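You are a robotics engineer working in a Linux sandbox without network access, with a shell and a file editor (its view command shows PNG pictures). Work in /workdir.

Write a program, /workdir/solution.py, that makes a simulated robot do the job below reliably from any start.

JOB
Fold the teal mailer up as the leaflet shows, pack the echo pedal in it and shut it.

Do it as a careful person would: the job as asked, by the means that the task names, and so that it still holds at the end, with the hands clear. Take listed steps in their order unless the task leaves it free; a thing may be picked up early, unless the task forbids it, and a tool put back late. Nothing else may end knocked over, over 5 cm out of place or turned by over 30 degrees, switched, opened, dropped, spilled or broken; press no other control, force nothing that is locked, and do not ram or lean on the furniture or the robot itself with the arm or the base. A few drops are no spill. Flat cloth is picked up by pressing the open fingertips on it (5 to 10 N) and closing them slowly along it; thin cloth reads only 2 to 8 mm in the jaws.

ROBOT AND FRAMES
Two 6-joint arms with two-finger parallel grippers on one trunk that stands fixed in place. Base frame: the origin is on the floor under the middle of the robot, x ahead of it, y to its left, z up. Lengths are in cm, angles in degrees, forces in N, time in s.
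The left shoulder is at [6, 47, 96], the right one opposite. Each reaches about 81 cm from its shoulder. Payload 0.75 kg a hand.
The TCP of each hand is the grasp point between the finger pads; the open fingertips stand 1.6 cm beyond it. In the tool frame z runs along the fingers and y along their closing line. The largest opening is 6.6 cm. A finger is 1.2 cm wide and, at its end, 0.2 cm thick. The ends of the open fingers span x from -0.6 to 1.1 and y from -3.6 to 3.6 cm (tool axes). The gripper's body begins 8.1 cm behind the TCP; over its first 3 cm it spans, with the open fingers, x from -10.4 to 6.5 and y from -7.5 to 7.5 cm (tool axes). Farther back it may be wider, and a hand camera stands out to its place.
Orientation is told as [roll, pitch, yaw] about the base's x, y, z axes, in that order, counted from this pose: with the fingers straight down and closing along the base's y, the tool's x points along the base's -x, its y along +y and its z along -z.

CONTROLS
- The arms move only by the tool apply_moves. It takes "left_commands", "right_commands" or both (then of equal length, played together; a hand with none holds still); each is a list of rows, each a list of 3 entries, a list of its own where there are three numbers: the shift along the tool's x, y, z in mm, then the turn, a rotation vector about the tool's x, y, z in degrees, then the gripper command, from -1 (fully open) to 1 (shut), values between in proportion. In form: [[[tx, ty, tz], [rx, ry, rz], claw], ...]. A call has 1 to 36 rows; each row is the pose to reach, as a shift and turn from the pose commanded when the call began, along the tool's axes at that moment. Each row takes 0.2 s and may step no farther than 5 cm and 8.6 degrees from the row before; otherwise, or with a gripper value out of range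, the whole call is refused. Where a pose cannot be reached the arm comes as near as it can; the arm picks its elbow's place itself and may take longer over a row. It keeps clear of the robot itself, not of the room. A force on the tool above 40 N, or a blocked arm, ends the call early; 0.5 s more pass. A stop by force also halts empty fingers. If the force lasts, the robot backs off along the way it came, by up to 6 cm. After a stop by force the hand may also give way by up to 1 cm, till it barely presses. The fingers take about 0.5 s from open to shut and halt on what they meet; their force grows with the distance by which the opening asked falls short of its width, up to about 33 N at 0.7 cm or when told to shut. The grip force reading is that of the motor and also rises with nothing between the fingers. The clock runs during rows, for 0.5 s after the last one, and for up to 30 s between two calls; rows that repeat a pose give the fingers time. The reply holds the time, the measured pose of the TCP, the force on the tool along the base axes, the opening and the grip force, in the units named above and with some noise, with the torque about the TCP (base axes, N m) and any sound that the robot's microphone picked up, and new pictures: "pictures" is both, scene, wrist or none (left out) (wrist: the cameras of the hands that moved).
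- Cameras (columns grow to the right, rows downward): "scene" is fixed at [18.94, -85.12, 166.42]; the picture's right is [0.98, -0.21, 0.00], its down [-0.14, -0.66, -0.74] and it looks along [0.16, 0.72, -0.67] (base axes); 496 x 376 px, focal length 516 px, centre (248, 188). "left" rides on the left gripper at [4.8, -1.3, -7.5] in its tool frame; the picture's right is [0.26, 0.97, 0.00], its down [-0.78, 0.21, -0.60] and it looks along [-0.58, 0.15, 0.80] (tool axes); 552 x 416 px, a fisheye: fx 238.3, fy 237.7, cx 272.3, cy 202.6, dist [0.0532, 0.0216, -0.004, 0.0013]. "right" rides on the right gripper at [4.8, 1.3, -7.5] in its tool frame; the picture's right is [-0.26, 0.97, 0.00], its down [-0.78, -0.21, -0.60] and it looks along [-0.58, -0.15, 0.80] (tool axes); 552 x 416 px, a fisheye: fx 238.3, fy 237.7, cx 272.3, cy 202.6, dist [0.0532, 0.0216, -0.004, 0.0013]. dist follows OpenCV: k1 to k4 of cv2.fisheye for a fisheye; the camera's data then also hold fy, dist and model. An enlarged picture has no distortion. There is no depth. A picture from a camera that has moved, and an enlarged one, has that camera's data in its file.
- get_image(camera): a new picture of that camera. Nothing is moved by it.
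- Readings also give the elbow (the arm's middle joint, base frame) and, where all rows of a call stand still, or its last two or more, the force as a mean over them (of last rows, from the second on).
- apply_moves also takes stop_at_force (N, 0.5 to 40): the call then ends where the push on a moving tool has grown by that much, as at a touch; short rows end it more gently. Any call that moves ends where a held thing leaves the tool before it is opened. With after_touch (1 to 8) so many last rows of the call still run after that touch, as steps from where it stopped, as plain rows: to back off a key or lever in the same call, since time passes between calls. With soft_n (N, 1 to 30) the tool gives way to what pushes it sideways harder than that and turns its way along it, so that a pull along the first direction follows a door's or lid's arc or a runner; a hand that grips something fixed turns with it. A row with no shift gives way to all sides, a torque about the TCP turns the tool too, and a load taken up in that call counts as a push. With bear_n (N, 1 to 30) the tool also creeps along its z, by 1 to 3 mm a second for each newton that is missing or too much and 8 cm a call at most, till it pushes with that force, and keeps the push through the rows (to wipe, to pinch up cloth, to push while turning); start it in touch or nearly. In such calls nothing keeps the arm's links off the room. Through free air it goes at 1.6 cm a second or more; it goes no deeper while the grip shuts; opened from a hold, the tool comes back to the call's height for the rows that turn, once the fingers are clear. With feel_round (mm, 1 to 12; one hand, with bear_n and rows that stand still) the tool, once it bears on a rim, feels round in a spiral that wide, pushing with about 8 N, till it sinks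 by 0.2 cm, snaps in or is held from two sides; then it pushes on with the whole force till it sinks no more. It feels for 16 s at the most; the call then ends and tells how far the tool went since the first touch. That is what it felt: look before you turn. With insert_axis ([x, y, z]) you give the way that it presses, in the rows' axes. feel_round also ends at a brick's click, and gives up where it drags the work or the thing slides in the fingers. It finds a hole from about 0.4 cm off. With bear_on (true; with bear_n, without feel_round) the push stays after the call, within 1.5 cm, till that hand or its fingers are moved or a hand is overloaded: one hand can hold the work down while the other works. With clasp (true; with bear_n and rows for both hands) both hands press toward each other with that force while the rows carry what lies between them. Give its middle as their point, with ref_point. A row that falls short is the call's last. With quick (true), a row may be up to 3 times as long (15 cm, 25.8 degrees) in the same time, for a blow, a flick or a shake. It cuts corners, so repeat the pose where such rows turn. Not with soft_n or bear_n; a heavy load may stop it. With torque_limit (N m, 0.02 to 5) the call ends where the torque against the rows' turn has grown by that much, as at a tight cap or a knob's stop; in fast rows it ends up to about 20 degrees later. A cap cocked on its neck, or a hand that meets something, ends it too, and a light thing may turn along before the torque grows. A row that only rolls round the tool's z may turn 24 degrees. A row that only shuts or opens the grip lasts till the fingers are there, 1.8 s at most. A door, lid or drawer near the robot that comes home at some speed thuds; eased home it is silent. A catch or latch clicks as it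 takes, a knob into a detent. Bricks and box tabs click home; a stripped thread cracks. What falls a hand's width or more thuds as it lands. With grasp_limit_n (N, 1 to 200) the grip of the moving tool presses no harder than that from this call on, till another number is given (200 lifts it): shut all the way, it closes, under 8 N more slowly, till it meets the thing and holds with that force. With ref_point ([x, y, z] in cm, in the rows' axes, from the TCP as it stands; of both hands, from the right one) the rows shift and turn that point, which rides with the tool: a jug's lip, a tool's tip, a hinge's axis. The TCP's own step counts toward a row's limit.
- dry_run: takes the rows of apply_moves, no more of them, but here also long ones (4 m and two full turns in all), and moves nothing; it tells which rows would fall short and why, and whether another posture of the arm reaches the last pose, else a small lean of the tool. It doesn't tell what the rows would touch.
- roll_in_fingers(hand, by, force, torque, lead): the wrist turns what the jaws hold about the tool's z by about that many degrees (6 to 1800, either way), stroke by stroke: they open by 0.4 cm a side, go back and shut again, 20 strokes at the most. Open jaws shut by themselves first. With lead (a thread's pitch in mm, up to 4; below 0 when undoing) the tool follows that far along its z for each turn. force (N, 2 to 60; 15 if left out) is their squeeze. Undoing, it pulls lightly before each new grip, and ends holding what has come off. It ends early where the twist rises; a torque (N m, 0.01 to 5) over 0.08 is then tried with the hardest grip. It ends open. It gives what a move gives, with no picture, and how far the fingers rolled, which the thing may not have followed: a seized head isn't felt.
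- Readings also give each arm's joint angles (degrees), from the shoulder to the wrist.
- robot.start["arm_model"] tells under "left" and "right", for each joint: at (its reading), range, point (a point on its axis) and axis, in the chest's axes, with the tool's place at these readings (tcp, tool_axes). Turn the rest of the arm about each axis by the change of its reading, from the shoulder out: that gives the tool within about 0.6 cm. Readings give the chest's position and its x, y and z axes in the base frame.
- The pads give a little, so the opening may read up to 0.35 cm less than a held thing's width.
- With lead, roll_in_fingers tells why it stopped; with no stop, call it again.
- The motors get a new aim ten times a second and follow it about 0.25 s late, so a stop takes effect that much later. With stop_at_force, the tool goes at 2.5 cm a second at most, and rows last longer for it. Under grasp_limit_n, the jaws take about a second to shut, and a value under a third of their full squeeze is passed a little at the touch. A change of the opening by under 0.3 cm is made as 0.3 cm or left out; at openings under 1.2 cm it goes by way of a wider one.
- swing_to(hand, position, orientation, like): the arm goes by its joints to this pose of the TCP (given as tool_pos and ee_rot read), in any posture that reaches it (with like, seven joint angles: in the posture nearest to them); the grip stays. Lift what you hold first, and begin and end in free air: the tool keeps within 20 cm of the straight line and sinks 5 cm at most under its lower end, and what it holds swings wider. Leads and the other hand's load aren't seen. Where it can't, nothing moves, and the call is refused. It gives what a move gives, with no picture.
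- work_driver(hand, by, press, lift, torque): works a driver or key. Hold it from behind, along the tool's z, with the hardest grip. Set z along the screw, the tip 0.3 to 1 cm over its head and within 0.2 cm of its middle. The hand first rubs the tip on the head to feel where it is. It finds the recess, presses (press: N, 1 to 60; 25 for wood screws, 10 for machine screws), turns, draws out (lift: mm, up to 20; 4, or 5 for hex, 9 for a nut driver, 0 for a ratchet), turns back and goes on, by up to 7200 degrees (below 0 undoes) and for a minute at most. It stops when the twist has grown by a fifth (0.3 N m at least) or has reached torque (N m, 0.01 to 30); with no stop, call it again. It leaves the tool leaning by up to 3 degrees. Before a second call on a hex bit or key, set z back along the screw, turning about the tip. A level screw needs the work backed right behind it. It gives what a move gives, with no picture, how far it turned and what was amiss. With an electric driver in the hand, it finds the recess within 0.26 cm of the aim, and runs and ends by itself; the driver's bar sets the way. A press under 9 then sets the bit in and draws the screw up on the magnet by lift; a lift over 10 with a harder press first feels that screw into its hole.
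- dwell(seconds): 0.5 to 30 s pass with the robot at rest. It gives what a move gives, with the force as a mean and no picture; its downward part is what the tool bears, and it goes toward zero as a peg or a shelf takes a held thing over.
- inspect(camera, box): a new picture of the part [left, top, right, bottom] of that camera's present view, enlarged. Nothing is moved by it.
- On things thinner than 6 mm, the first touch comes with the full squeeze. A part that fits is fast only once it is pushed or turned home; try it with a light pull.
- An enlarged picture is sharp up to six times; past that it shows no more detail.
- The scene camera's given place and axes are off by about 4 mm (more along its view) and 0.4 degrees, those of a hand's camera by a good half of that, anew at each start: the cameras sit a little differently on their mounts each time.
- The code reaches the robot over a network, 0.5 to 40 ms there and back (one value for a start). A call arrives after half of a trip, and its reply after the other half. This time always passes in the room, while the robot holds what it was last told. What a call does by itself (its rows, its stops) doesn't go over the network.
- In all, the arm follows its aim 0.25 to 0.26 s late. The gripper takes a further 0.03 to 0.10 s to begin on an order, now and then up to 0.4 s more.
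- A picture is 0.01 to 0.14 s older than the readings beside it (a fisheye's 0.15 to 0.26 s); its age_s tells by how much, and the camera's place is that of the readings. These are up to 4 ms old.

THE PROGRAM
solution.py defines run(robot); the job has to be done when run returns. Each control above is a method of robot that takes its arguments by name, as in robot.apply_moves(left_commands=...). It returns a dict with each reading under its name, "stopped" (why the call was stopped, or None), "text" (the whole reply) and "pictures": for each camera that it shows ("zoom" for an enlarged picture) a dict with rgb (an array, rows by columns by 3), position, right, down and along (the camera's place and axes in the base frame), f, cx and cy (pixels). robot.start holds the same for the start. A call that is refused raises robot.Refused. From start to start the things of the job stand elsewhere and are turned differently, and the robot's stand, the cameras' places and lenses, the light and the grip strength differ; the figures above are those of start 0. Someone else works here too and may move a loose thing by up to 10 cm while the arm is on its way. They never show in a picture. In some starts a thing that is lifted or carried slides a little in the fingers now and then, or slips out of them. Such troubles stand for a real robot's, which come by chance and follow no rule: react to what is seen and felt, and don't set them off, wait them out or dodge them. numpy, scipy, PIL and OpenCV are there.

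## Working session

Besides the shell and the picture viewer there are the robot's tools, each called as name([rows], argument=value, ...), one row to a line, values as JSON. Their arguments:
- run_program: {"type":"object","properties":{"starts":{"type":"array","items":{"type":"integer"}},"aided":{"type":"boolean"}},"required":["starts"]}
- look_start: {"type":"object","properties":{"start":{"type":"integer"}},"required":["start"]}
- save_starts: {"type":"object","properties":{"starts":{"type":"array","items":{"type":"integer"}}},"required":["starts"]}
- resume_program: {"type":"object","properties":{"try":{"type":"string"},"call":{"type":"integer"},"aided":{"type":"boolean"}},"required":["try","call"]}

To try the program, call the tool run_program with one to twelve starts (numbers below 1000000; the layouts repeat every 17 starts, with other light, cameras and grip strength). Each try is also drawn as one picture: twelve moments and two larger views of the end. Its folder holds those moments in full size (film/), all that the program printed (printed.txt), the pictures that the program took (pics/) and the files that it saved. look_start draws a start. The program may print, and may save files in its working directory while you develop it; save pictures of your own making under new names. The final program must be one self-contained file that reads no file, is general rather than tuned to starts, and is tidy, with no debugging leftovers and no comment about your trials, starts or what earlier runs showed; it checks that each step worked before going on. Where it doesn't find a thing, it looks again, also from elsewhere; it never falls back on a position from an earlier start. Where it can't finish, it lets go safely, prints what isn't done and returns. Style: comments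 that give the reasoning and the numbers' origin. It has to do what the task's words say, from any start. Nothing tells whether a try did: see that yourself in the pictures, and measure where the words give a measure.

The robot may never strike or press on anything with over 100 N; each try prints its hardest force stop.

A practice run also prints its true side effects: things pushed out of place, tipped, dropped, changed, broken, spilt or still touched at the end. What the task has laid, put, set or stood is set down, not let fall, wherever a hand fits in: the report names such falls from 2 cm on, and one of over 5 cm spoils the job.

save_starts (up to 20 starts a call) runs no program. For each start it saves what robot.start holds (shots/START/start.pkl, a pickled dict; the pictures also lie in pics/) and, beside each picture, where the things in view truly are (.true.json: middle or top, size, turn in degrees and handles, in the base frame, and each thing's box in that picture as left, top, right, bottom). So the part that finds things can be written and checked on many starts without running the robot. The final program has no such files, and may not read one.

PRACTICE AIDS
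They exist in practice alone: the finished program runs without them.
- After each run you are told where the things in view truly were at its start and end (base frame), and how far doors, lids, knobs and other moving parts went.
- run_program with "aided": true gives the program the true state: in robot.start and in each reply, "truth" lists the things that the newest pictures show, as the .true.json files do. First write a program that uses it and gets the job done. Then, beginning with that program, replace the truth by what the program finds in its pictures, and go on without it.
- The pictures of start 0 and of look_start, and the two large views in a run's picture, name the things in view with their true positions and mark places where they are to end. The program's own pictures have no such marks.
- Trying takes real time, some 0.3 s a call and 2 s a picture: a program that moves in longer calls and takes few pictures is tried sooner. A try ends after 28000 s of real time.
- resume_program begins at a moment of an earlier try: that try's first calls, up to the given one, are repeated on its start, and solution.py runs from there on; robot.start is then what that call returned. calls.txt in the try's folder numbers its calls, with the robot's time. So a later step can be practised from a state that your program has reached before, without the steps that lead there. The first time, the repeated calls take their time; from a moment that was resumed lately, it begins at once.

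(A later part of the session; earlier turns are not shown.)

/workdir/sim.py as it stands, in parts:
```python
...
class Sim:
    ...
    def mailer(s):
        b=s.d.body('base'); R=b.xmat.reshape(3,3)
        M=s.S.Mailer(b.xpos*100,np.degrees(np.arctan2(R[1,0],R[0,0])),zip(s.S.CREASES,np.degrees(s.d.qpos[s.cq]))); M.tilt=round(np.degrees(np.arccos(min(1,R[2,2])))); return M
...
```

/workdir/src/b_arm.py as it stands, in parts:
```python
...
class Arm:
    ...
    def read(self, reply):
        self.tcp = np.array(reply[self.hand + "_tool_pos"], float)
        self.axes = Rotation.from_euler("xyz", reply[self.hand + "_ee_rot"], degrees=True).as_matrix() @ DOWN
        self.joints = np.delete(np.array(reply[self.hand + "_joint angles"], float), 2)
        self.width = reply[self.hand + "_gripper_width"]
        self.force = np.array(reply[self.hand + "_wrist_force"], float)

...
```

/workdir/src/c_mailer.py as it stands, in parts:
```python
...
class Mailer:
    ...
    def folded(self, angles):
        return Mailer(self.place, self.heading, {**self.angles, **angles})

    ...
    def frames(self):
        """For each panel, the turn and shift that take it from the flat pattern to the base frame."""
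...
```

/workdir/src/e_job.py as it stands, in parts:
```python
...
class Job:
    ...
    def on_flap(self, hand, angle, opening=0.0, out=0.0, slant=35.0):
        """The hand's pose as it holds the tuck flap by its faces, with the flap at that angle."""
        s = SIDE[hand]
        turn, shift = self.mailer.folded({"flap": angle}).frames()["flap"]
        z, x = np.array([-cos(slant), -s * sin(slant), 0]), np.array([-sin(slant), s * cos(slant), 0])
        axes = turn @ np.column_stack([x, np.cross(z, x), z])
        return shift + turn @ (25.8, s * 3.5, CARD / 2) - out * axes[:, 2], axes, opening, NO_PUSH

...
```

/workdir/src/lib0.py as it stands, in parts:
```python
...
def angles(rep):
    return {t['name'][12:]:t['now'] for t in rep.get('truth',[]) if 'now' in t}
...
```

```bash
cd /workdir; cat src/d_see.py src/dev.py e.py build.py
```

```text
# ----------------------------------------------------------------------------- seeing

def sample(image, pixels):
    """The image's values at these pixels; NaN off the picture."""
    pixels = np.asarray(pixels, np.float32)
    flat = pixels.reshape(-1, 2)
    flat = np.vstack([flat, np.zeros((-len(flat) % 512 or 512, 2), np.float32)]).reshape(-1, 512, 2)
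    values = cv2.remap(image, flat, None, cv2.INTER_LINEAR, borderMode=cv2.BORDER_CONSTANT, borderValue=[np.nan] * 4)
    return values.reshape(-1, *image.shape[2:])[:pixels.size // 2].reshape(pixels.shape[:-1] + image.shape[2:])


class View:
    """A picture, and the place and axes (right, down, along) of its camera once the known errors are taken out."""

    def __init__(self, picture, arm=None, scene_error=None):
        self.lens = {key: picture.get(key) for key in ("f", "fy", "cx", "cy", "dist", "model")}
        self.told = np.array(picture["position"]), np.column_stack([picture[k] for k in ("right", "down", "along")])
        self.arm, self.scene_error = arm, scene_error
        if arm:
            self.joints, self.tool = arm.joints.copy(), arm.axes.copy()
        self.jitter = np.zeros(6)   # what is left for this picture alone: shift and turn in the base frame
        self.rgb = cv2.GaussianBlur(picture["rgb"].astype(np.float32), (0, 0), 0.7)
        self.bright = self.rgb.mean(-1)
        # Green minus red is strongly positive on the card and negative on wood, floor and pedal, in any light.
        self.teal = self.rgb[..., 1] - self.rgb[..., 0]
        self.update()

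    def update(self):
        p, axes = self.told
        if self.arm:
            turn, shift = self.arm.correction(self.joints)
            p = turn @ (p + self.tool @ self.arm.mount[:3]) + shift
            axes = turn @ rot(self.tool @ self.arm.mount[3:]) @ axes
        else:
            p, axes = p + self.scene_error[:3], rot(self.scene_error[3:]) @ axes
        self.place, self.axes = p + self.jitter[:3], rot(self.jitter[3:]) @ axes

    def project(self, points):
        x, y, z = np.moveaxis((np.asarray(points, float) - self.place) @ self.axes, -1, 0)
        lens = self.lens
        if lens["model"] == "fisheye":
            r = np.hypot(x, y) + 1e-9
            t = np.arctan2(r, z)
            scale = t * (1 + sum(k * t ** (2 * i + 2) for i, k in enumerate(lens["dist"]))) / r
            scale = np.where(t < 1.2, scale, 1e4 / r)   # the lens's circle ends at about 70 degrees
            return np.stack([lens["cx"] + lens["f"] * scale * x, lens["cy"] + lens["fy"] * scale * y], -1)
        z = np.maximum(z, 1e-3)
        return np.stack([lens["cx"] + lens["f"] * x / z, lens["cy"] + lens["f"] * y / z], -1)


def table_grid(height, step):
    xs, ys = np.arange(0, 90, step), np.arange(-60, 60, step)
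    return np.stack([*np.meshgrid(xs, ys), np.full((len(ys), len(xs)), height)], -1)


def find_blank(views, height, step=0.75):
    """Rough place of the flat blank: its outline is slid and turned over a map of the table's teal and bare spots."""
    grid = table_grid(height, step)
    votes = 0
    for view in views:
        pixels = view.project(grid)
        bright = np.nan_to_num(sample(view.bright, pixels))
        tint = np.nan_to_num(sample(view.teal, pixels)) / (bright + 15)
        votes = votes + np.where(tint > 0.25, 1.0, np.where((tint < -0.05) & (bright > 70), -1.0, 0.0))
    votes = np.clip(votes, -1, 1).astype(np.float32)
    half, best = int(30 / step), (0, None)
    for heading in range(-180, 180, 3):
        shape = np.zeros((2 * half + 1, 2 * half + 1), np.float32)
        for panel in PANELS.values():
            corners = half + panel.outline @ rot((0, 0, heading))[:2, :2].T / step
            cv2.fillPoly(shape, [np.round(16 * corners).astype(np.int32)], 1.0, shift=4)
        rim = cv2.dilate(shape, np.ones((7, 7), np.uint8)) - shape
        score = cv2.filter2D(votes, -1, shape - rim, borderType=cv2.BORDER_CONSTANT) / (shape.sum() + rim.sum())
        if score.max() > best[0]:
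            best = score.max(), Mailer(grid[np.unravel_index(score.argmax(), score.shape)], heading)
    return best[1] if best[0] > 0.35 else None


class Outline:
    """The mailer's cut edges as one view should see them."""

    def __init__(self, view, mailer):
        frames = mailer.frames()
        turns, shifts = (np.array([frames[name][k] for name in NAMES]) for k in (0, 1))
        turn = turns[EDGE_PANEL]
        middle = shifts[EDGE_PANEL] + np.einsum("nij,nj->ni", turn, EDGE_PLACE)
        along, out = (np.einsum("nij,nj->ni", turn, d) for d in (EDGE_ALONG, EDGE_OUT))
        to_camera = unit(view.place - middle)
        facing = (turn[:, :, 2] * to_camera).sum(1)
        self.points = middle + turn[:, :, 2] * (np.sign(facing) * CARD / 2)[:, None]
        self.pixels = view.project(self.points)
        across = unit(view.project(self.points + 0.05 * along) - self.pixels)[:, ::-1] * (1, -1)
        sign = np.sign(((view.project(self.points + 0.05 * out) - self.pixels) * across).sum(1))
        self.normals = across * sign[:, None]
        # Pixels that each point moves along its normal for a centimetre along x, y and z.
        self.gain = np.stack([((view.project(self.points + 0.01 * d) - self.pixels) * self.normals).sum(1) / 0.01
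                              for d in np.eye(3)], 1)
        height, width = view.teal.shape
        self.seen = (self.pixels > 3).all(1) & (self.pixels < (width - 4, height - 4)).all(1) & (abs(facing) > 0.15)
        self.seen &= ~hidden(frames, view.place, self.points)
        # The edge is an outline against the table only if nothing of the mailer lies just beyond it.
        beyond = self.points + 0.7 * unit(self.gain)
        self.against_table = ~hidden(frames, view.place, view.place + 3 * (beyond - view.place))
        pivots = np.array([frames[name][1] + frames[name][0] @ PANELS[name].pivot for name in CREASES])
        axes = np.array([frames[name][0] @ PANELS[name].axis for name in CREASES])
        swing = np.radians(np.cross(axes, self.points[:, None] - pivots)) * MOVED_BY[EDGE_PANEL][..., None]
        spin = np.radians(np.cross(UP, self.points - mailer.place))
        self.by_mailer = np.column_stack([self.gain, (self.gain * spin).sum(1), (self.gain[:, None] * swing).sum(2)])
        self.by_camera = -np.column_stack([self.gain, np.radians(np.cross(self.points - view.place, self.gain))])


def hidden(frames, eye, points):
    """Which of the points lie behind a panel, seen from the eye."""
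    result = np.zeros(len(points), bool)
    for name, (turn, shift) in frames.items():
        a, b = (eye - shift) @ turn, (points - shift) @ turn
        face = CARD if a[2] > CARD / 2 else 0.0
        f = (face - a[2]) / (b[:, 2] - a[2] + 1e-12)
        between = (f > 0) & ((1 - f) * np.linalg.norm(b - a, axis=1) > 0.1)
        if between.any():
            result[between] |= inside(PANELS[name].outline, (a + f[between, None] * (b[between] - a))[:, :2])
    return result


def match_edges(view, outline, reach):
    """For the outline's points: how many pixels outward the picture's edge lies, and which points found one."""
    index = np.flatnonzero(outline.seen & outline.against_table)
    steps = np.arange(-reach - 4, reach + 4.1, 0.5)
    pixels = outline.pixels[index, None] + steps[:, None] * outline.normals[index, None]
    teal, bright = sample(view.teal, pixels), sample(view.bright, pixels)
    tint = teal / (bright + 15)
    drop = np.nan_to_num(teal[:, 6:-10] - teal[:, 10:-6])
    fits = (tint[:, :-16] > 0.15) & (tint[:, 16:] < -0.03) & (bright[:, 16:] > 45)
    score = np.where(fits, drop, 0) * np.exp(-0.5 * (steps[8:-8] / reach) ** 2)
    best, around = score.argmax(1), np.arange(-4, 5)
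    near = np.take_along_axis(drop, np.clip(best[:, None] + around, 0, drop.shape[1] - 1), 1)
    weight = np.maximum(near - 0.5 * near[:, 4:5], 0)
    offset = steps[8:-8][best] + 0.5 * (weight * around).sum(1) / (weight.sum(1) + 1e-9)
    found = score.max(1, initial=0) > 5
    return index[found], offset[found]


# How far the calibration's parts may be off (cm and degrees), from the robot's description.
OFFSET_SPREAD = np.array([1.0, 1.0, 1.0, 2.5, 2.0, 2.5])
MOUNT_SPREAD = np.array([0.25] * 3 + [0.25] * 3)
SCENE_SPREAD = np.array([0.6] * 3 + [0.4] * 3)
JITTER_SPREAD = np.array([0.05] * 3 + [0.1] * 3)


def fit(views, mailer, spread, reaches, calibrate=False):
    """Move the mailer's model onto its edges in the views (robust Gauss-Newton). Returns it and the share that fits.

    spread: how far x, y, table height, heading and each crease may be from the given mailer.
    With calibrate, the arms' joint offsets and the cameras' errors are fitted too.
    """
    state = np.array([*mailer.place, mailer.heading, *mailer.angles.values()])
    blocks = [(state, state.copy(), np.maximum(spread, 1e-4))]
    if calibrate:
        for view in views:
            parts = ([(view.arm.offset, OFFSET_SPREAD), (view.arm.mount, MOUNT_SPREAD)] if view.arm
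                     else [(view.scene_error, SCENE_SPREAD)])
            blocks += [(value, np.zeros(6), sigma) for value, sigma in parts if not any(value is b[0] for b in blocks)]
    blocks += [(view.jitter, np.zeros(6), JITTER_SPREAD * (1 if view.arm else 0.3)) for view in views]
    starts = np.cumsum([0] + [len(block[0]) for block in blocks])
    column = {id(block[0]): slice(a, b) for block, a, b in zip(blocks, starts, starts[1:])}
    stiffness = np.concatenate([block[2] for block in blocks]) ** -2.0
    for reach in reaches:
        rows, offsets = [], []
        for view in views:
            outline = Outline(view, mailer)
            index, offset = match_edges(view, outline, reach)
            row, by_camera = np.zeros((len(index), starts[-1])), outline.by_camera[index]
            row[:, column[id(state)]], row[:, column[id(view.jitter)]] = outline.by_mailer[index], by_camera
            if calibrate and view.arm:
                row[:, column[id(view.arm.offset)]] = by_camera @ view.arm.jacobian(view.joints + view.arm.offset, view.place)
                row[:, column[id(view.arm.mount)]] = by_camera @ np.kron(np.eye(2), view.tool)
            elif calibrate:
                row[:, column[id(view.scene_error)]] = by_camera
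            rows.append(row)
            offsets.append(offset)
        rows, offsets = np.vstack(rows), np.concatenate(offsets)
        pull = stiffness * np.concatenate([mean - value for value, mean, _ in blocks])
        noise, step = max(0.7, reach / 5), np.zeros(starts[-1])
        for k in range(6):
            weight = noise ** -2 / (1 + ((offsets - rows @ step) / (noise * (3 if k < 2 else 1))) ** 2)
            information = rows.T @ (rows * weight[:, None]) + np.diag(stiffness)
            step = np.linalg.solve(information, rows.T @ (weight * offsets) + pull)
        for value, _, _ in blocks:
            value += step[column[id(value)]]
        for view in views:
            view.update()
        mailer = Mailer(state[:3], state[3], zip(CREASES, state[4:]))
    mailer.error = np.sqrt(np.diag(np.linalg.inv(information))[:len(state)])
    return mailer, int((abs(offsets - rows @ step) < 1.2).sum()), len(offsets)


# ---- development harness
import pickle, os, time
np.set_printoptions(precision=2, suppress=True, linewidth=200)
TN={'front':'front wall','back':'back wall','lid':'lid','flap':'tuck flap'}
for _h in HANDS:
    for _a,_b in (('outer','outer wall'),('top','wall top'),('inner','inner wall'),('front ear','front ear'),('back ear','back ear'),('wing','lid wing')): TN[_h+' '+_a]=_h+' '+_b
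def short(n): return n if ' ' not in n else n[0]+'.'+{'outer':'O','top':'W','inner':'I','front ear':'fe','back ear':'be','wing':'wg'}[n.split(' ',1)[1]]
def true_mailer(truth,prior=None):
    T={t['name']:t for t in truth}; ang=dict(prior.angles) if prior else dict.fromkeys(CREASES,0.); seen=[]
    for n,k in TN.items():
        if 'teal mailer '+k in T: ang[n]=T['teal mailer '+k]['now']; seen.append(n)
    for par,kids in (('front',['left front ear','right front ear']),('back',['left back ear','right back ear']),('left outer',['left top']),('right outer',['right top']),('lid',['flap','left wing','right wing'])):
        ks=[k for k in kids if k in seen]
        if par in seen or not ks or 'teal mailer' not in T or (par=='lid' and 'back' not in seen): continue
        b=T['teal mailer']; pv=PANELS[ks[0]].pivot.copy()
        if b['tilt']>1: continue
        if 'ear' in ks[0]: pv[0]=8.73*(1 if par=='back' else -1)
        if 'wing' in ks[0]: pv[0]=16.99
        t=T['teal mailer '+TN[ks[0]]]; flat=lambda a: Mailer([*b['centre'][:2],74],b['yaw']+90,{**ang,par:a})
        cost=lambda a: np.sum((flat(a).point(ks[0],pv)-t['pivot'])**2)+(0 if 'outer' in par or ks[0]=='flap' else 100*np.sum((flat(a).frames()[ks[0]][0]@PANELS[ks[0]].axis-t['axis'])**2))
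        a=min(range(-30,175,8),key=cost); ang[par]=min(np.arange(a-5,a+5.1,1.),key=cost); seen.append(par)
    m=Mailer([0,0,0],0,ang); A=[];B=[]
    for n in seen:
        if 'teal mailer '+TN[n] in T and all(a in seen for a in ancestors(n)[1:]):
            pv=PANELS[n].pivot.copy()
            if 'ear' in n: pv[0]=8.73*(1 if 'back' in n else -1)
            if 'wing' in n: pv[0]=16.99
            A.append(m.point(n,pv)[:2]); B.append(T['teal mailer '+TN[n]]['pivot'][:2])
    if len(A)>=3:
        A=np.array(A)@[1,1j];B=np.array(B)@[1,1j]; z=((B-B.mean())*np.conj(A-A.mean())).sum(); z/=abs(z); c=B.mean()-z*A.mean()
        m=Mailer([c.real,c.imag,74],np.degrees(np.angle(z)),ang)
    elif 'teal mailer' in T: m=Mailer([*T['teal mailer']['centre'][:2],74],T['teal mailer']['yaw']+90,ang)
    elif prior: m=prior.folded(ang)
    m.seen=seen; m.tilt=T.get('teal mailer',{}).get('tilt'); return m
def mstr(m):
    seen=getattr(m,'seen',CREASES)
    return f"[{m.place[0]:.2f} {m.place[1]:.2f} h{m.heading:.1f}{' TILT%s'%m.tilt if getattr(m,'tilt',0) else ''}] "+' '.join(f"{short(n)}{a:.0f}{'' if n in seen else '?'}" for n,a in m.angles.items() if abs(a)>=.7)
class Rec:
    def __init__(s,r,n0=0): s._r=r; s.start=r.start; s.Refused=r.Refused; s.n=n0; s.log=[('start',{},s._strip(r.start))]
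    def _strip(s,rep): return {k:(v if k!='pictures' else {c:{a:x for a,x in p.items() if a!='rgb'} for c,p in v.items()}) for k,v in rep.items()}
    def __getattr__(s,n):
        f=getattr(s._r,n)
        def g(**k):
            rep=f(**k); s.n+=1; s.log.append((n,k,s._strip(rep)))
            if rep.get('stopped'):
                print('  STOP',s.n,rep['stopped'][11:70]); s.stops=s.__dict__.get('stops',0)+('left the tool' not in rep['stopped'])
                if s.stops>1: raise GiveUp('stops')
            for l in rep.get('text','').split('\n'):
                if 'sound' in l or 'heard' in l or 'short' in l: print('  >>',s.n,l[:200])
            return rep
        return g
    def dump(s): pickle.dump(s.log,open('log.pkl','wb'))
CAL=[((30,18,22),(0,0,-20)),((34,16,14),(25,-8,30)),((32,14,14),(30,15,-50)),((38,16,14),(-5,10,-90)),((30,16,12),(-5,-25,-60)),((36,18,14),(40,-10,-10)),((34,18,18),(0,10,20))]
class Dev(Job):
    bias=np.zeros(3); dh=0.; tm=None
    def truth(s):
        r=s.hands.reply
        if 'sim' in r: s.tm=r['sim']
        elif r.get('truth'): s.tm=true_mailer(r['truth'],s.tm)
        return s.tm
    def snap(s,cams=('left','right')):
        if 'sim' in s.hands.reply: return s.truth()
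        for c in cams:
            r=s.robot.get_image(camera=c); s.tm=true_mailer(r['truth'],s.tm)
        return s.tm
    said=None
    def note(s,t,cams=('left',)):
        m=s.snap(cams); H=s.hands; p=s.said=s.said or Mailer([0,0,0],0); seen=getattr(m,'seen',CREASES); out=[]
        if np.hypot(*(m.place-p.place)[:2])>.25 or abs(m.heading-p.heading)>1: out.append(f"[{m.place[0]:.1f} {m.place[1]:.1f} h{m.heading:.0f}]"); p.place,p.heading=m.place,m.heading
        if getattr(m,'tilt',0): out.append(f'TILT{m.tilt}')
        for n,a in m.angles.items():
            if abs(a-p.angles[n])>=1.5: out.append(f"{short(n)}{a:.0f}"); p.angles[n]=a
        for h in HANDS:
            O,W,I=[m.angles[h+' '+k] for k in ('outer','top','inner')]; d=lambda a:np.array([cos(a),sin(a)])
            if O+W+I>245 and h in cams: out.append(f"tab{np.array([9.83,.15])+5.51*d(O)+.68*d(O+W)+5.58*d(O+W+I)} w{H[h].width:.2f} g{H.reply[h+'_gripper_force']}")
            e=s.mailer.local(H[h].pose()[0])-s.mailer.local(H[h].goal[0])
            if abs(e).max()>.55: out.append(f"{h[0]}{e.round(1)}F{s.F(h)}".replace('  ',' '))
        print(s.robot.n,t,*out)
    def sync(s,cams=('scene','left','right')):
        m=s.snap(cams); s.mailer=Mailer(m.place+s.bias,m.heading+s.dh,m.angles); print(s.robot.n,'sync',mstr(m)); s.said=Mailer(m.place,m.heading,m.angles)
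    def calibrate(s):
        H=s.hands; se=np.zeros(6); views=[]
        for h in HANDS: H.swing(h,np.array([30,SIDE[h]*22,98.]),lean(h,0,0,-20))
        if 'sim' in H.reply: s.mailer=s.truth(); return
        for k,(p,a) in enumerate(CAL):
            H.play({h:[(np.array([p[0],SIDE[h]*p[1],74+p[2]]),lean(h,*a),6.6,NO_PUSH)] for h in HANDS},pictures='both' if k==0 else 'wrist',rest=2)
            for h in HANDS: views.append(View(H.reply['pictures'][h],H[h]))
            if k==0: views.append(View(H.reply['pictures']['scene'],None,se))
        m=find_blank(views[:3],74.)
        m,a,b=fit(views,m,np.r_[2,2,.001,5,np.zeros(16)],(40,30,20,12,8,5,4,4),True)
        t=s.tm=true_mailer(s.robot.start['truth']); s.bias=m.place-t.place; s.dh=m.heading-t.heading; s.mailer=m; s.scene_error=se
        print('cal',a,b,s.bias,s.dh)
        for h in HANDS: H[h].goal=H[h].pose()+(6.6,)
    def save(s):
        if 'sim' in s.hands.reply: return
        r=s.robot; rep=s.hands.reply; s.robot=s.hands.robot=s.hands.reply=None
        pickle.dump(({k:v for k,v in s.__dict__.items() if k not in('hands','mailer','tm','said')},{h:a.__dict__ for h,a in s.hands.arms.items()},[(m.place,m.heading,m.angles) for m in (s.mailer,s.tm)]),open(f'ck{r.n}.pkl','wb'))
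        s.robot=s.hands.robot=r; s.hands.reply=rep; print('saved at call',r.n)
    def load(s,name,n):
        d,arms,ms=pickle.load(open(f'/workdir/runs/{name}/ck{n}.pkl','rb')); d.pop('robot',None); s.__dict__.update(d)
        for h in HANDS: s.hands[h].__dict__.update(arms[h])
        for a in s.hands.arms.values(): a.command=tuple(a.command[:2])+(a.goal[2],); a.sure=arms[a.hand].get('sure',True)
        s.mailer,s.tm=[Mailer(*m) for m in ms]; s.robot.n=n
    def tip(s,h,finger=0):
        p,A=s.hands[h].pose(); return s.mailer.local(p+finger*SIDE[h]*s.hands[h].width/2*A[:,1])
    def feel(s,t,h,f): pass
    def F(s,h): return (s.hands[h].force@s.mailer.axes).round().astype(int)
def run(robot):
    if 'arm_model' not in robot.start: robot.start.update({k:v for k,v in pickle.load(open('/workdir/shots/7/start.pkl','rb')).items() if k=='arm_model'})
    robot=Rec(robot)
    try: steps(Dev(robot))
    except (GiveUp,Stopped) as e: print('GIVEUP',str(e)[:60])
    finally: robot.dump()
A={'back':85,'front':90}
for h in HANDS: A.update({h+' back ear':89.5,h+' front ear':89.5,h+' outer':89.5,h+' top':88,h+' inner':92})
SIM=dict(place=(39.5,2.8),heading=-1.5,angles=A,mu_card=.7,mu_finger=1.5,pedal=(60.5,-25,122))
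def steps(J):
    if 'sim' in J.hands.reply: J.calibrate(); J.park(*HANDS); J.sync()
    else: J.load('034_start10',230)
    J.pedal=np.array([60.5,-25,74])+J.bias,32.
    J.pack('right'); J.look(); J.save()
    if 'sim' in J.hands.reply: print(J.mailer.local(J.hands.reply['sim_pedal'][0]))
    for h in HANDS:
        J.hold_flap(OTHER[h]); J.park(h); J.fold_wing(h)
        if h=='left': J.let_flap_go(OTHER[h],J.mailer.angles['flap'])
        else: J.fold_flap(OTHER[h])
        J.look(); J.save()
    J.park(*HANDS); J.shut('right'); J.look(); J.save()
import glob,sys
s=''.join(open(f).read() for f in sorted(glob.glob('/workdir/src/[a-z]_*.py')))
if 'final' not in sys.argv: s+=open('/workdir/src/dev.py').read()+open('/workdir/e.py').read()
open('/workdir/solution.py','w').write(s); compile(s,'solution.py','exec')
```

```bash
cd /workdir; cat sim.py s1.py ls.sh mx.sh tl.py
```

```text
"""local stand-in for path design (no pictures): python3 sim.py [x y heading]"""
import mujoco,sys,copy,pickle,numpy as np,cv2,importlib.util
from scipy.spatial.transform import Rotation as Ro
def loadsol():
    sp=importlib.util.spec_from_file_location('solution','/workdir/solution.py'); S=importlib.util.module_from_spec(sp); sys.modules['solution']=S; sp.loader.exec_module(S); return S
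class Refused(Exception): pass
def f(v): return ' '.join('%.6g'%x for x in np.ravel(v))
PAR=dict(k=0.5,lo=-30,mu_card=.5,mu_table=.5,mu_finger=1.3,dens=.045,My=.25)
class Sim:
    Refused=Refused
    def __init__(s,S,place=(32,1),heading=0,angles=None,pedal=(56,-22,30),**par):
        s.S=S; s.par=P={**PAR,**par}; meshes=[]
        def mesh(n,v): meshes.append(f'<mesh name="{n}" vertex="{f(np.array(v)/100)}"/>'); return n
        def panel(n):
            p=S.PANELS[n]; o=p.outline
            if 'inner' in n: o=o[abs(o[:,1])<21.4]
            if n=='base': o=np.array([(-5.9,8.95),(5.9,8.95),(5.9,-8.95),(-5.9,-8.95)])
            area=cv2.contourArea(o.astype(np.float32)); k=n.replace(' ','_')
            g=f'<geom name="{k}" type="mesh" mesh="{mesh(k,[[*q,z] for q in o for z in (0.01,S.CARD-0.01)])}" mass="{area*P["dens"]/1000}" friction="{P["mu_card"]}" rgba=".1 .6 .7 1" contype="1" conaffinity="7"/>'
            X=f' mass="0" friction="{P["mu_card"]}" contype="1" conaffinity="7"/>'; Z=(.01,.29); sd=1 if 'left' in n else -1
            if 'inner' in n: g+=''.join(box(k[0].upper()+'tab'+str(i),a,sorted((sd*21.,sd*21.6)),Z,'.1 .6 .7')+X for i,a in enumerate(((-4.1,-2.1),(2.1,4.1))))
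            if n=='base': g+=''.join(box(f'slot{sd}{i}',a,sorted((sd*b[0],sd*b[1])),Z,'.1 .6 .7')+X for sd in(1,-1) for i,(a,b) in enumerate((((-5.9,5.9),(9.5,9.83)),((-5.9,-4.35),(8.95,9.5)),((-1.85,1.85),(8.95,9.5)),((4.35,5.9),(8.95,9.5)))))
            kids=''.join(panel(c) for c in S.NAMES if S.PANELS[c].parent==n)
            if n=='base': return f'<body name="base" pos="{place[0]/100} {place[1]/100} .7398" euler="0 0 {heading}"><freejoint/>{g}{kids}</body>'
            L=np.ptp(o[np.abs((o-p.pivot[:2])@[p.axis[1],-p.axis[0]])<.1]@p.axis[:2])/100
            kk=P['My']*L/.2
            return f'<body name="{k}"><joint name="{k}" pos="{f(p.pivot/100)}" axis="{f(p.axis)}" stiffness="{kk}" damping="{kk*.005}" armature="2e-5" range="{P["lo"]} 172" frictionloss="{kk*.028}" solimpfriction=".999 .9999 .001"/>{g}{kids}</body>'
        def box(n,x,y,z,c='.3 .3 .3'): 
            b=np.array([x,y,z])/100; return f'<geom name="{n}" type="box" pos="{f(b.mean(1))}" size="{f(np.ptp(b,axis=1)/2)}" rgba="{c} 1"'
        arms='';acts=''
        for h,sd in S.SIDE.items():
            A=f' mass="0" contype="{2 if sd>0 else 4}" conaffinity="{13 if sd>0 else 11}" friction="{P["mu_finger"]}"/>'
            ax=[(0,0,-sd),(0,1,0),(0,1,0),(-sd,0,0),(0,1,0),(-sd,0,0)]; pos=[(.06,sd*.47,.96),(0,0,0),(.06,0,.3),(0,0,0),(.3,0,0),(0,0,0)]
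            tool=box(h[0]+'.rail',(-2,2),(-7.5,7.5),(-11,-8.1))+A+box(h[0]+'.body',(-2.5,2.5),(-3.5,3.5),(-21,-11))+A+box(h[0]+'.cam',(2,6.5),(-2.5,2.5),(-10,-6.5),'.8 .3 .3')+A+box(h[0]+'.dummy',(-10.4,-2),(-2.3,2.3),(-16,-11))+A
            for sg in (1,-1):
                v=[(x,sg*y,z) for z,xs,ys in ((1.6,(-.28,.78),(0,.15)),(-3.5,(-1.4,1.9),(.49,2.42)),(-8.1,(-1.6,2),(.9,3.2))) for x in xs for y in ys]
                n=f'{h[0]}.f{"+" if sg>0 else "-"}'
                tool+=f'<body gravcomp="1"><inertial pos="0 0 0" mass=".05" diaginertia="1e-5 1e-5 1e-5"/><joint name="{n}" type="slide" axis="0 {sg} 0" range="0 .033" damping="60" armature=".3"/><geom name="{n}" type="mesh" mesh="{mesh(n,v)}" rgba="{".5 .5 .5" if sg>0 else ".35 .35 .45"} 1"{A}</body>'
            b=f'<body name="{h}" pos=".1996 0 0" quat="{f(Ro.from_matrix(S.FLANGE).as_quat(scalar_first=True))}">{tool}</body>'
            for j in range(5,-1,-1):
                kp=np.degrees(S.STIFFNESS[j]); g={3:f'<geom name="{h[0]}.forearm" type="capsule" fromto="0 0 0 .29 0 0" size=".028" rgba=".3 .3 .3 1"{A}'}.get(j,'')
                b=f'<body pos="{f(pos[j])}" gravcomp="1"><inertial pos="0 0 0" mass=".3" diaginertia="1e-3 1e-3 1e-3"/><joint name="{h}{j}" axis="{f(ax[j])}" damping="{kp*.12}" armature="{kp*.001}" frictionloss="{S.STIFFNESS[j]*(S.FRICTION[j]+6.5*S.FRICTION_PER_LOAD[j])}" solreffriction=".005 1" solimpfriction=".9999 .9999 .001"/>{g}{b}</body>'
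            arms+=b; acts+=''.join(f'<position joint="{h}{j}" kp="{np.degrees(S.STIFFNESS[j])}"/>' for j in range(6))+f'<position joint="{h[0]}.f+" kp="18000" forcerange="-66 66"/>'
        E=' contype="8" conaffinity="7" friction="%g"/>'%P['mu_table']; mail=panel('base')
        eq=''.join(f'<joint joint1="{h[0]}.f+" joint2="{h[0]}.f-" solref=".003 1" solimp=".99 .999 .001"/>' for h in S.HANDS)
        eq+=''.join(f'<connect name="{h}" body1="{h}_inner" body2="base" anchor="0 {sd*.2133} .0015" active="false" solref=".02 1"/>' for h,sd in S.SIDE.items())
        xml=f'''<mujoco><compiler autolimits="true"/><option timestep=".001" integrator="implicitfast" cone="elliptic" impratio="10" noslip_iterations="{P.get("noslip",0)}"/>
        <default><geom solref=".004 1" solimp=".97 .995 .0005"/></default><asset>{"".join(meshes)}</asset><worldbody>
        <geom name="table" type="plane" pos="0 0 .74" size="2 2 .1" rgba=".8 .7 .55 1"{E}{box("platform",(-10,18),(-60,60),(79,82.8),".2 .2 .25")}{E}{box("leaflet",(66,67),(-15,30),(74,90),".9 .9 .9")}{E}
        {mail}<body name="pedal" pos="{pedal[0]/100} {pedal[1]/100} .757" euler="0 0 {pedal[2]}"><freejoint/><geom name="pedal" type="box" size=".047 .022 .017" mass=".2" rgba=".9 .8 .1 1" contype="9" conaffinity="15" friction=".5"/></body>
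        {arms}</worldbody><equality>{eq}</equality><actuator>{acts}</actuator></mujoco>'''
        s.m=m=mujoco.MjModel.from_xml_string(xml); s.d=d=mujoco.MjData(m)
        s.cq=np.array([m.joint(n.replace(' ','_')).qposadr[0] for n in S.CREASES]); s.cj=np.array([m.joint(n.replace(' ','_')).id for n in S.CREASES]); s.My=m.jnt_stiffness[s.cj]*.2; s.mx=np.radians([max(0,(angles or {}).get(n,0))/.63+7 for n in S.CREASES]); s.age=np.ones(len(s.cj))
        for h,sd in S.SIDE.items(): m.eq_data[m.equality(h).id][3:6]=[0,sd*.0915,.0035]
        for n,a in (angles or {}).items(): i=s.cq[S.CREASES.index(n)]; d.qpos[i]=m.qpos_spring[i]=np.radians(a)
        s.aq={h:np.array([m.joint(f'{h}{j}').qposadr[0] for j in range(6)]) for h in S.HANDS}
        base={'chest position':[0,0,96],'arm_model':{h:{'point':[[0,0,0],[6,sd*47,0]]} for h,sd in S.SIDE.items()}}
        s.F={h:np.zeros(3) for h in S.HANDS};s.lp={};s.arm={};s.cmd={};s.film=[];s.touch={};s.close={};s.n=0;s.every=.5;s.last=-9;s.quiet=False;s.prev=[];s.loud=P.get('loud',3)
        for k,h in enumerate(S.HANDS):
            q=np.array([50,6,100,0,75,30.]); d.qpos[s.aq[h]]=d.ctrl[7*k:7*k+6]=np.radians(q-[0,0,90,0,0,0])
            d.joint(h[0]+'.f+').qpos=d.joint(h[0]+'.f-').qpos=d.ctrl[7*k+6]=.033
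        mujoco.mj_forward(m,d); s.start={**base,**s.reply()}
        for h in S.HANDS: s.arm[h]=S.Arm(h,s.start); s.cmd[h]=s.arm[h].command[:2]
    def mailer(s):
        b=s.d.body('base'); R=b.xmat.reshape(3,3)
        M=s.S.Mailer(b.xpos*100,np.degrees(np.arctan2(R[1,0],R[0,0])),zip(s.S.CREASES,np.degrees(s.d.qpos[s.cq]))); M.tilt=round(np.degrees(np.arccos(min(1,R[2,2])))); return M
    def reply(s,stopped=None):
        r={'t':s.d.time,'stopped':stopped,'text':'','pictures':{},'sim':s.mailer(),'sim_pedal':(s.d.body('pedal').xpos*100,s.d.body('pedal').xmat.reshape(3,3).copy())}
        for h in s.S.HANDS:
            b=s.d.body(h); r[h+'_tool_pos']=b.xpos*100; r[h+'_ee_rot']=Ro.from_matrix(b.xmat.reshape(3,3)@s.S.DOWN).as_euler('xyz',degrees=True)
            r[h+'_joint angles']=np.insert(np.degrees(s.d.qpos[s.aq[h]])+[0,0,90,0,0,0],2,0); r[h+'_gripper_width']=200*s.d.joint(h[0]+'.f+').qpos[0]
            r[h+'_wrist_force']=s.F[h]; r[h+'_gripper_force']=0
        return r
    def forces(s,note=False):
        F={h:np.zeros(3) for h in s.S.HANDS}; w=np.zeros(6); pair={}
        for i,c in enumerate(s.d.contact):
            n=[s.m.geom(g).name for g in c.geom]
            if not any('.' in x for x in n) and not(note and 'table' not in n): continue
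            mujoco.mj_contactForce(s.m,s.d,i,w); v=c.frame.reshape(3,3).T@w[:3]
            for x,sg in zip(n,(-1,1)):
                if '.' in x: F['left' if x[0]=='l' else 'right']+=sg*v
            k='|'.join(sorted(n,key=lambda x:'.' not in x)); pair[k]=pair.get(k,0)+w[0]
        if note:
            s.lp={k:.8*s.lp.get(k,0)+.2*pair.get(k,0) for k in {*s.lp,*pair} if k in pair or s.lp[k]>.05}
            for k in pair: s.touch[k]=max(s.touch.get(k,0),s.lp[k])
        return F
    def aim(s,h,p,R):
        a=s.arm[h]; q,slack=a.solve(p+R@s.S.TIP,R)
        if slack<.5 or abs(q[3])>170 or abs(q[5])>170 or not 18<q[4]<124 or q[1]>68: s.warn.add(f'{h[0]} LIMIT slack{slack:.0f} q{(q[3:]/10).round()*10}')
        return np.radians(q+s.S.SAG+s.S.SAG_PER_LOAD*a.load(q)-[0,0,90,0,0,0])
    def go(s,target,T,stop=40):
        d,m=s.d,s.m; c0=d.ctrl.copy(); n=max(1,round(T/.01))
        for i in range(n):
            d.ctrl[:]=c0+(target-c0)*(i+1)/n; mujoco.mj_step(m,d,10); q=d.qpos[s.cq]; r=m.qpos_spring[s.cq]; s.plastic(q,r,.01)
            if i%3==0:
                F=s.forces(True); s.F={h:.8*s.F[h]+.2*F[h] for h in F}; A=s.mailer().angles
                if i%15==0: s.near()
                if d.time-s.last>=s.every: s.last=d.time; s.film.append((s.n,d.time,d.qpos.copy()))
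                if max(np.linalg.norm(s.F[h]) for h in F)>stop: return False
        return True
    def plastic(s,q,r,dt):
        grow=np.maximum(q-s.mx,0); s.age=s.age*np.exp(-grow/.5); s.mx+=grow; s.age=np.where(q>s.mx-.1,1-(1-s.age)*np.exp(-dt/2.5),s.age)
        back=np.maximum(.2,s.mx-(.54+.09*s.age)*(s.mx-.127)); s.m.jnt_stiffness[s.cj]=s.My/back; s.m.qpos_spring[s.cq]=np.clip(r,q-back,q+np.minimum(back,.52))
    def finish(s,ok):
        if not ok:
            for k,h in enumerate(s.S.HANDS): s.d.ctrl[7*k:7*k+6]=s.d.qpos[s.aq[h]]; b=s.d.body(h); s.cmd[h]=b.xpos*100,b.xmat.reshape(3,3).copy()
        s.go(s.d.ctrl.copy(),.5,999); s.n+=1
        L=[f'{k}:{v:.0f}' for k,v in s.touch.items() if v>(.3 if k in s.par.get("show",()) else .3 if '.' in k and '.f' not in k[:3] else 999 if ('.f' in k[:3] and ('|table' in k or '|base' in k)) else s.loud)]+[f'{k}={v:.1f}' for k,v in s.close.items()]+list(s.warn)[:1]
        L=[x.replace('left_','L').replace('right_','R') for x in L]; K=[x.split(':')[0].split('=')[0] for x in L]; L=[x for x,k in zip(L,K) if k not in s.prev]; s.prev=K
        if not ok: L=[f'{k}:{v:.0f}' for k,v in s.touch.items() if v>2]
        if L: print(f'   [{s.n} t{s.d.time:.0f}]',*L)
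        s.touch={}; s.close={}; return s.reply(None if ok else 'force')
    def apply_moves(s,left_commands=None,right_commands=None,stop_at_force=40,**k):
        rows={h:c for h,c in zip(s.S.HANDS,(left_commands,right_commands)) if c}; c0=dict(s.cmd); s.warn=set(); ok=True
        if 'grasp_limit_n' in k:
            for h in rows: s.m.actuator_forcerange[7*s.S.HANDS.index(h)+6]=np.array([-2,2])*min(33,k['grasp_limit_n'])
        for i in range(len(list(rows.values())[0])):
            t=s.d.ctrl.copy()
            for h,c in rows.items():
                p,R=c0[h]; s.cmd[h]=p+R@c[i][0]/10,R@s.S.rot(c[i][1]); j=7*s.S.HANDS.index(h); t[j:j+6]=s.aim(h,*s.cmd[h]); t[j+6]=.0165*(1-c[i][2])-(.002 if c[i][2]>.99 else 0)
            ok=s.go(t,.2,stop_at_force)
            if not ok: break
        return s.finish(ok)
    def swing_to(s,hand,position,orientation,like=None):
        s.warn=set(); s.cmd[hand]=np.array(position),Ro.from_euler('xyz',orientation,degrees=True).as_matrix()@s.S.DOWN
        t=s.d.ctrl.copy(); j=7*s.S.HANDS.index(hand); t[j:j+6]=s.aim(hand,*s.cmd[hand]); return s.finish(s.go(t,1))
    def dwell(s,seconds):
        s.warn=set(); s.plastic(s.d.qpos[s.cq],s.m.qpos_spring[s.cq],seconds); return s.finish(True)
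    def near(s):
        m,d=s.m,s.d
        if not hasattr(s,'pairs'):
            N=[m.geom(g).name for g in range(m.ngeom)]
            s.pairs=np.array([(a,b) for a,x in enumerate(N) for b,y in enumerate(N) if '.' in x and (('.' not in y and ('.f' not in x[:3] or 'fore' in x or y in('platform','leaflet'))) or (x[:2]=='l.' and y[:2]=='r.'))]); s.N=N
        a,b=s.pairs.T; close=(np.linalg.norm(d.geom_xpos[a]-d.geom_xpos[b],axis=1)<m.geom_rbound[a]+m.geom_rbound[b]+.012)|(m.geom_rbound[b]==0)
        for a,b in s.pairs[close]:
            x=100*mujoco.mj_geomDistance(m,d,a,b,.012,None); k=s.N[a]+'~'+s.N[b]
            if x<.9 and x!=0: s.close[k]=min(s.close.get(k,9),x)
    def render(s,qpos,eye,at=None,w=330,h=250,fov=50):
        d=mujoco.MjData(s.m); d.qpos[:]=qpos; mujoco.mj_kinematics(s.m,d)
        at=s.at+np.array(at if at is not None else (2,0,6))/100; eye=at+np.array(eye)/100; z=s.S.unit(at-eye); x=s.S.unit(np.cross(z,[1e-3,0,1])); y=np.cross(z,x); F=w/2/np.tan(np.radians(fov/2))
        img=np.full((h,w,3),(200,180,140),np.uint8); zb=np.zeros((h,w)); from scipy.spatial import ConvexHull
        for g in range(s.m.ngeom):
            G=s.m.geom(g); t=G.type[0]
            if t==0 or G.name in('platform','leaflet'): continue
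            if t==7: i=G.dataid[0]; v=s.m.mesh_vert[s.m.mesh_vertadr[i]:][:s.m.mesh_vertnum[i]]
            else: v=np.array([(a,b,c) for a in(-1,1) for b in(-1,1) for c in(-1,1)])*(G.size if t==6 else [G.size[0],G.size[0],G.size[1]])
            v=(d.geom_xpos[g]+v@d.geom_xmat[g].reshape(3,3).T-eye)@np.c_[x,y,z]
            if v[:,2].min()<.03: continue
            H=ConvexHull(v); px=v[:,:2]/v[:,2:]*F+(w/2,h/2); X,Y=np.meshgrid((np.arange(w)-w/2)/F,(np.arange(h)-h/2)/F)
            for e in np.unique(H.equations.round(4),axis=0):
                if e[3]<=0: continue
                mask=np.zeros((h,w),np.uint8); cv2.fillConvexPoly(mask,cv2.convexHull((16*px[abs(v@e[:3]+e[3])<2e-4]).astype(np.int32)),1,shift=4)
                i=np.nonzero(mask); inv=np.minimum(-(e[0]*X[i]+e[1]*Y[i]+e[2])/e[3],1/v[:,2].min()); k=inv>zb[i]; i=(i[0][k],i[1][k]); zb[i]=inv[k]
                img[i]=np.clip(255*G.rgba[:3]*(.85+.45*e[:3]@[-.45,-.75,-.5])*(1+.08*(g%3-1)),0,255)
        return img
    def sheet(s,t0,t1,n,eyes,name='/workdir/m1.png',cols=4,**k):
        ims=[]; T=np.array([x[1] for x in s.film]); s.at=s.film[int(abs(T-t0).argmin())][2][:3]
        for eye in eyes:
            for t in np.linspace(t0,t1,n):
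                c,t,q=s.film[int(abs(T-t).argmin())]; im=s.render(q,eye,**k); cv2.putText(im,f'{c+1} t{t:.1f}',(3,14),0,.45,(255,0,0),1); ims.append(im)
        ims+=[ims[0]*0]*(-len(ims)%cols); cv2.imwrite(name,np.vstack([np.hstack(ims[i:i+cols]) for i in range(0,len(ims),cols)])[...,::-1])
from sim import *
import os,time; os.chdir('/tmp')
S=loadsol(); R=Sim(S,**{**S.SIM,**eval('dict(%s)'%os.environ.get('P',''))}); t=time.time(); S.X=eval('dict(%s)'%os.environ.get('X',''))
try: S.run(R)
finally:
    if len(sys.argv)>2: R.sheet(float(sys.argv[1]),float(sys.argv[2]),8,getattr(S,'EYES',[(-40,-12,25),(5,50,25)]),at=getattr(S,'AT',(0,3,6)))
cd /workdir; python3 build.py && python3 s1.py "$@" | sed 's/[lr].f[+-]|base:[0-9]* \?//g' | grep -v '^ *\[[0-9]* t[0-9]*\] *$'
# usage: sh mx.sh N "X1" "X2" ... (tail N lines of each; P=... for sim parameters)
cd /workdir; python3 build.py; n=$1; shift; i=0
for x in "$@"; do i=$((i+1)); (echo "== $x"; X="$x" python3 s1.py 2>&1 | sed 's/[lr].f[+-]|base:[0-9]* \?//g' | grep -v '^ *\[[0-9]* t[0-9]*\] *$' | tail -$n) > /tmp/mx$i.txt & [ $((i%2)) = 0 ] && wait; done; wait
for k in $(seq $i); do cat /tmp/mx$k.txt; done
import json,glob,sys,numpy as np,cv2
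from PIL import Image,ImageDraw
exec(open('/workdir/src/lib0.py').read())
def load(f):
    d=json.load(open(f[:-4]+'.json')); d={k:(np.array(v) if isinstance(v,list) else v) for k,v in d.items()}
    d['rgb']=np.array(Image.open(f).convert('RGB')); return d
def sheet(ims,c,name,scale=1,labels=None,gamma=1):
    ims=[Image.open(i).convert('RGB') if isinstance(i,str) else Image.fromarray(i) if isinstance(i,np.ndarray) else i for i in ims]
    if gamma!=1: ims=[i.point(lambda v:255*(v/255)**gamma) for i in ims]
    ims=[i.resize((int(i.size[0]*scale),int(i.size[1]*scale)),Image.LANCZOS) for i in ims]
    w=max(i.size[0] for i in ims);h=max(i.size[1] for i in ims)
    r=(len(ims)+c-1)//c
    S=Image.new('RGB',(w*c,h*r)); D=ImageDraw.Draw(S)
    for k,i in enumerate(ims):
        S.paste(i,(w*(k%c),h*(k//c)))
        if labels: D.text((w*(k%c)+3,h*(k//c)+3),str(labels[k]),fill=(255,255,0))
    S.save(name)
def lastrun(): return sorted(glob.glob('/workdir/runs/*'),key=lambda s:int(s.split('/')[-1].split('_')[0]))[-1]
def ortho(pic,o,a,b,ra,rb,s):
    A,B=np.meshgrid(np.arange(ra[0],ra[1],1/s),np.arange(rb[0],rb[1],1/s))
    uv=project(pic,o+A[...,None]*a+B[...,None]*b).astype(np.float32)
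    im=cv2.remap(pic['rgb'],uv[...,0],uv[...,1],cv2.INTER_LINEAR)
    return im
def grid(im,ra,rb,s,step=1):
    im=im.copy(); ov=im.copy()
    for x in range(int(np.ceil(ra[0])),int(ra[1])+1,step):
        X=int((x-ra[0])*s); cv2.line(ov,(X,0),(X,im.shape[0]),(255,0,0) if x%5==0 else (0,0,0),1)
    for y in range(int(np.ceil(rb[0])),int(rb[1])+1,step):
        Y=int((y-rb[0])*s); cv2.line(ov,(0,Y),(im.shape[1],Y),(255,0,0) if y%5==0 else (0,0,0),1)
    im=cv2.addWeighted(im,.7,ov,.3,0)
    for x in range(int(np.ceil(ra[0])),int(ra[1])+1):
        if x%5==0: cv2.putText(im,str(x),(int((x-ra[0])*s)+2,12),0,.45,(255,0,0),1)
    for y in range(int(np.ceil(rb[0])),int(rb[1])+1):
        if y%5==0: cv2.putText(im,str(y),(2,int((y-rb[0])*s)-2),0,.45,(255,0,0),1)
    return im
def loadlog(run):
    """log entries with rgb attached (pictures matched in order per camera)"""
    log=pickle.load(open(run+'/log.pkl','rb')); files={}
    for f in sorted(glob.glob(run+'/pics/*.png'),key=lambda s:int(s.split('/')[-1].split('_')[0])): files.setdefault(f.split('_')[-1][:-4],[]).append(f)
    for n,a,rep in log:
        for c,p in (rep.get('pictures') or {}).items():
            fs=files.get(c,[])
            while fs:
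                f=fs.pop(0); j=json.load(open(f[:-4]+'.json'))
                if np.allclose(j['position'],p['position'],atol=.011) and abs(j['cx']-p['cx'])<.2 and abs(j.get('age_s',0)-p.get('age_s',0))<1e-3: p['file']=f; break
    return log
def rgbof(p): return dict(p,rgb=np.array(Image.open(p['file']).convert('RGB')))
```

```bash
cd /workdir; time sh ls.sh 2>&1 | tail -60
```

```text
3 sync [39.50 2.80 h-1.5] front90 back85 l.O90 l.W88 l.I92 l.fe90 l.be89 r.O90 r.W88 r.I92 r.fe90 r.be89
grasp 0.947581052031529 (22, 0, 90)
   [6 t13] r.f-|pedal:33 r.f+|pedal:33
width 4.3876275284228905
   [10 t27] r.rail~lid=0.6
   [11 t28] pedal|base:10
11 down tab[9.16 0.11] w4.39 g0
13 sync [39.50 2.80 h-1.5] front88 back84 l.O90 l.W88 l.I92 l.fe89 l.be89 r.O90 r.W88 r.I92 r.fe89 r.be89
[-0.59 -0.08  1.99]
   [15 t41] r.f+|flap:28 r.f-|flap:28
20 left wing l.wg161 tab[9.17 0.11] w-0.15 g0
24 sync [39.41 2.78 h-1.1] front89 back84 l.O90 l.W88 l.I92 l.fe89 l.be90 l.wg103 r.O90 r.W88 r.I92 r.fe90 r.be90
   [26 t65] l.f+|flap:28 l.f-|flap:28
31 right wing r.wg162 tab[9.17 0.11] w-0.15 g0
   [34 t83] l.rail~front=0.2 l.rail~Louter=0.4 l.rail~Ltop=0.1 l.rail~Linner=0.3 l.rail~Lfront_ear=0.5 l LIMIT slack23 q[-150.   10.   90.]
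35 flap [41.0 3.0 h-4] back86 lid4 flap106 l.wg101 r.wg103 tab[9.17 0.11] w0.22 g0
38 sync [41.05 3.01 h-4.0] front90 back87 lid1 flap65 l.O90 l.W88 l.I92 l.fe89 l.be89 l.wg101 r.O90 r.W88 r.I92 r.fe90 r.be89 r.wg103
42 lid back91 lid49 tab[9.17 0.11] w-0.15 g0
44 tuck back84 lid60 flap107 tab[9.17 0.11] w-0.15 g0
45 in lid79 tab[9.16 0.11] w-0.15 g0
   [47 t117] r.f+|lid:3 r.f-|lid:3 base|flap:4
48 shut front84 back89 lid93 flap86 r.wg101 tab[9.15 0.11] w-0.15 g0
50 sync [41.12 2.96 h-4.2] front84 back90 lid92 flap87 l.O89 l.W88 l.I92 l.fe90 l.be89 l.wg99 r.O89 r.W88 r.I92 r.fe90 r.be89 r.wg101
real	0m28.370s
user	0m28.235s
sys	0m0.175s
```

```bash
cd /workdir; python3 - <<'E'
s=open('src/e_job.py').read()
s=s.replace('''        turn, shift = self.mailer.folded({"flap": angle}).frames()["flap"]
''','''        lid = self.mailer.angles["lid"] - np.interp(angle, (40, 112), (0, 22))
        turn, shift = self.mailer.folded({"flap": angle, "lid": lid}).frames()["flap"]
''')
open('src/e_job.py','w').write(s)
E
time sh ls.sh 2>&1 | tail -16
```

```text
24 sync [39.41 2.78 h-1.1] front89 back84 l.O90 l.W88 l.I92 l.fe89 l.be90 l.wg103 r.O90 r.W88 r.I92 r.fe90 r.be90
   [26 t65] l.f+|flap:28 l.f-|flap:28
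31 right wing r.wg162 tab[9.17 0.11] w-0.15 g0
   [34 t82] l LIMIT slack20 q[  0.   0. -60.]
35 flap [40.2 2.9 h-2] lid-19 flap109 l.wg101 r.wg103 tab[9.15 0.11] w0.23 g0
   [37 t87] l LIMIT slack25 q[-150.   10.   90.]
   [38 t91] l LIMIT slack26 q[-130.   20.   80.]
38 sync [40.21 2.86 h-1.7] front90 back86 lid-9 flap69 l.O90 l.W88 l.I92 l.fe89 l.be89 l.wg101 r.O90 r.W88 r.I92 r.fe90 r.be90 r.wg103
42 lid back91 lid49 tab[9.15 0.11] w-0.15 g0
   [43 t104] l LIMIT slack27 q[120.  20. -60.]
   [44 t107] l LIMIT slack27 q[130.  20. -70.]
44 tuck back84 lid60 flap107 tab[9.15 0.11] w-0.15 g0
45 in lid79 tab[9.14 0.11] w-0.15 g0
   [47 t115] r.f+|lid:3 r.f-|lid:3 base|flap:4
48 shut front84 back89 lid93 flap86 r.wg101 tab[9.13 0.11] w-0.15 g0
50 sync [40.26 2.83 h-1.8] front84 back90 lid92 flap87 l.O89 l.W88 l.I92 l.fe90 l.be89 l.wg99 r.O89 r.W88 r.I92 r.fe90 r.be90 r.wg101
real	0m25.778s
user	0m25.852s
sys	0m0.091s
```

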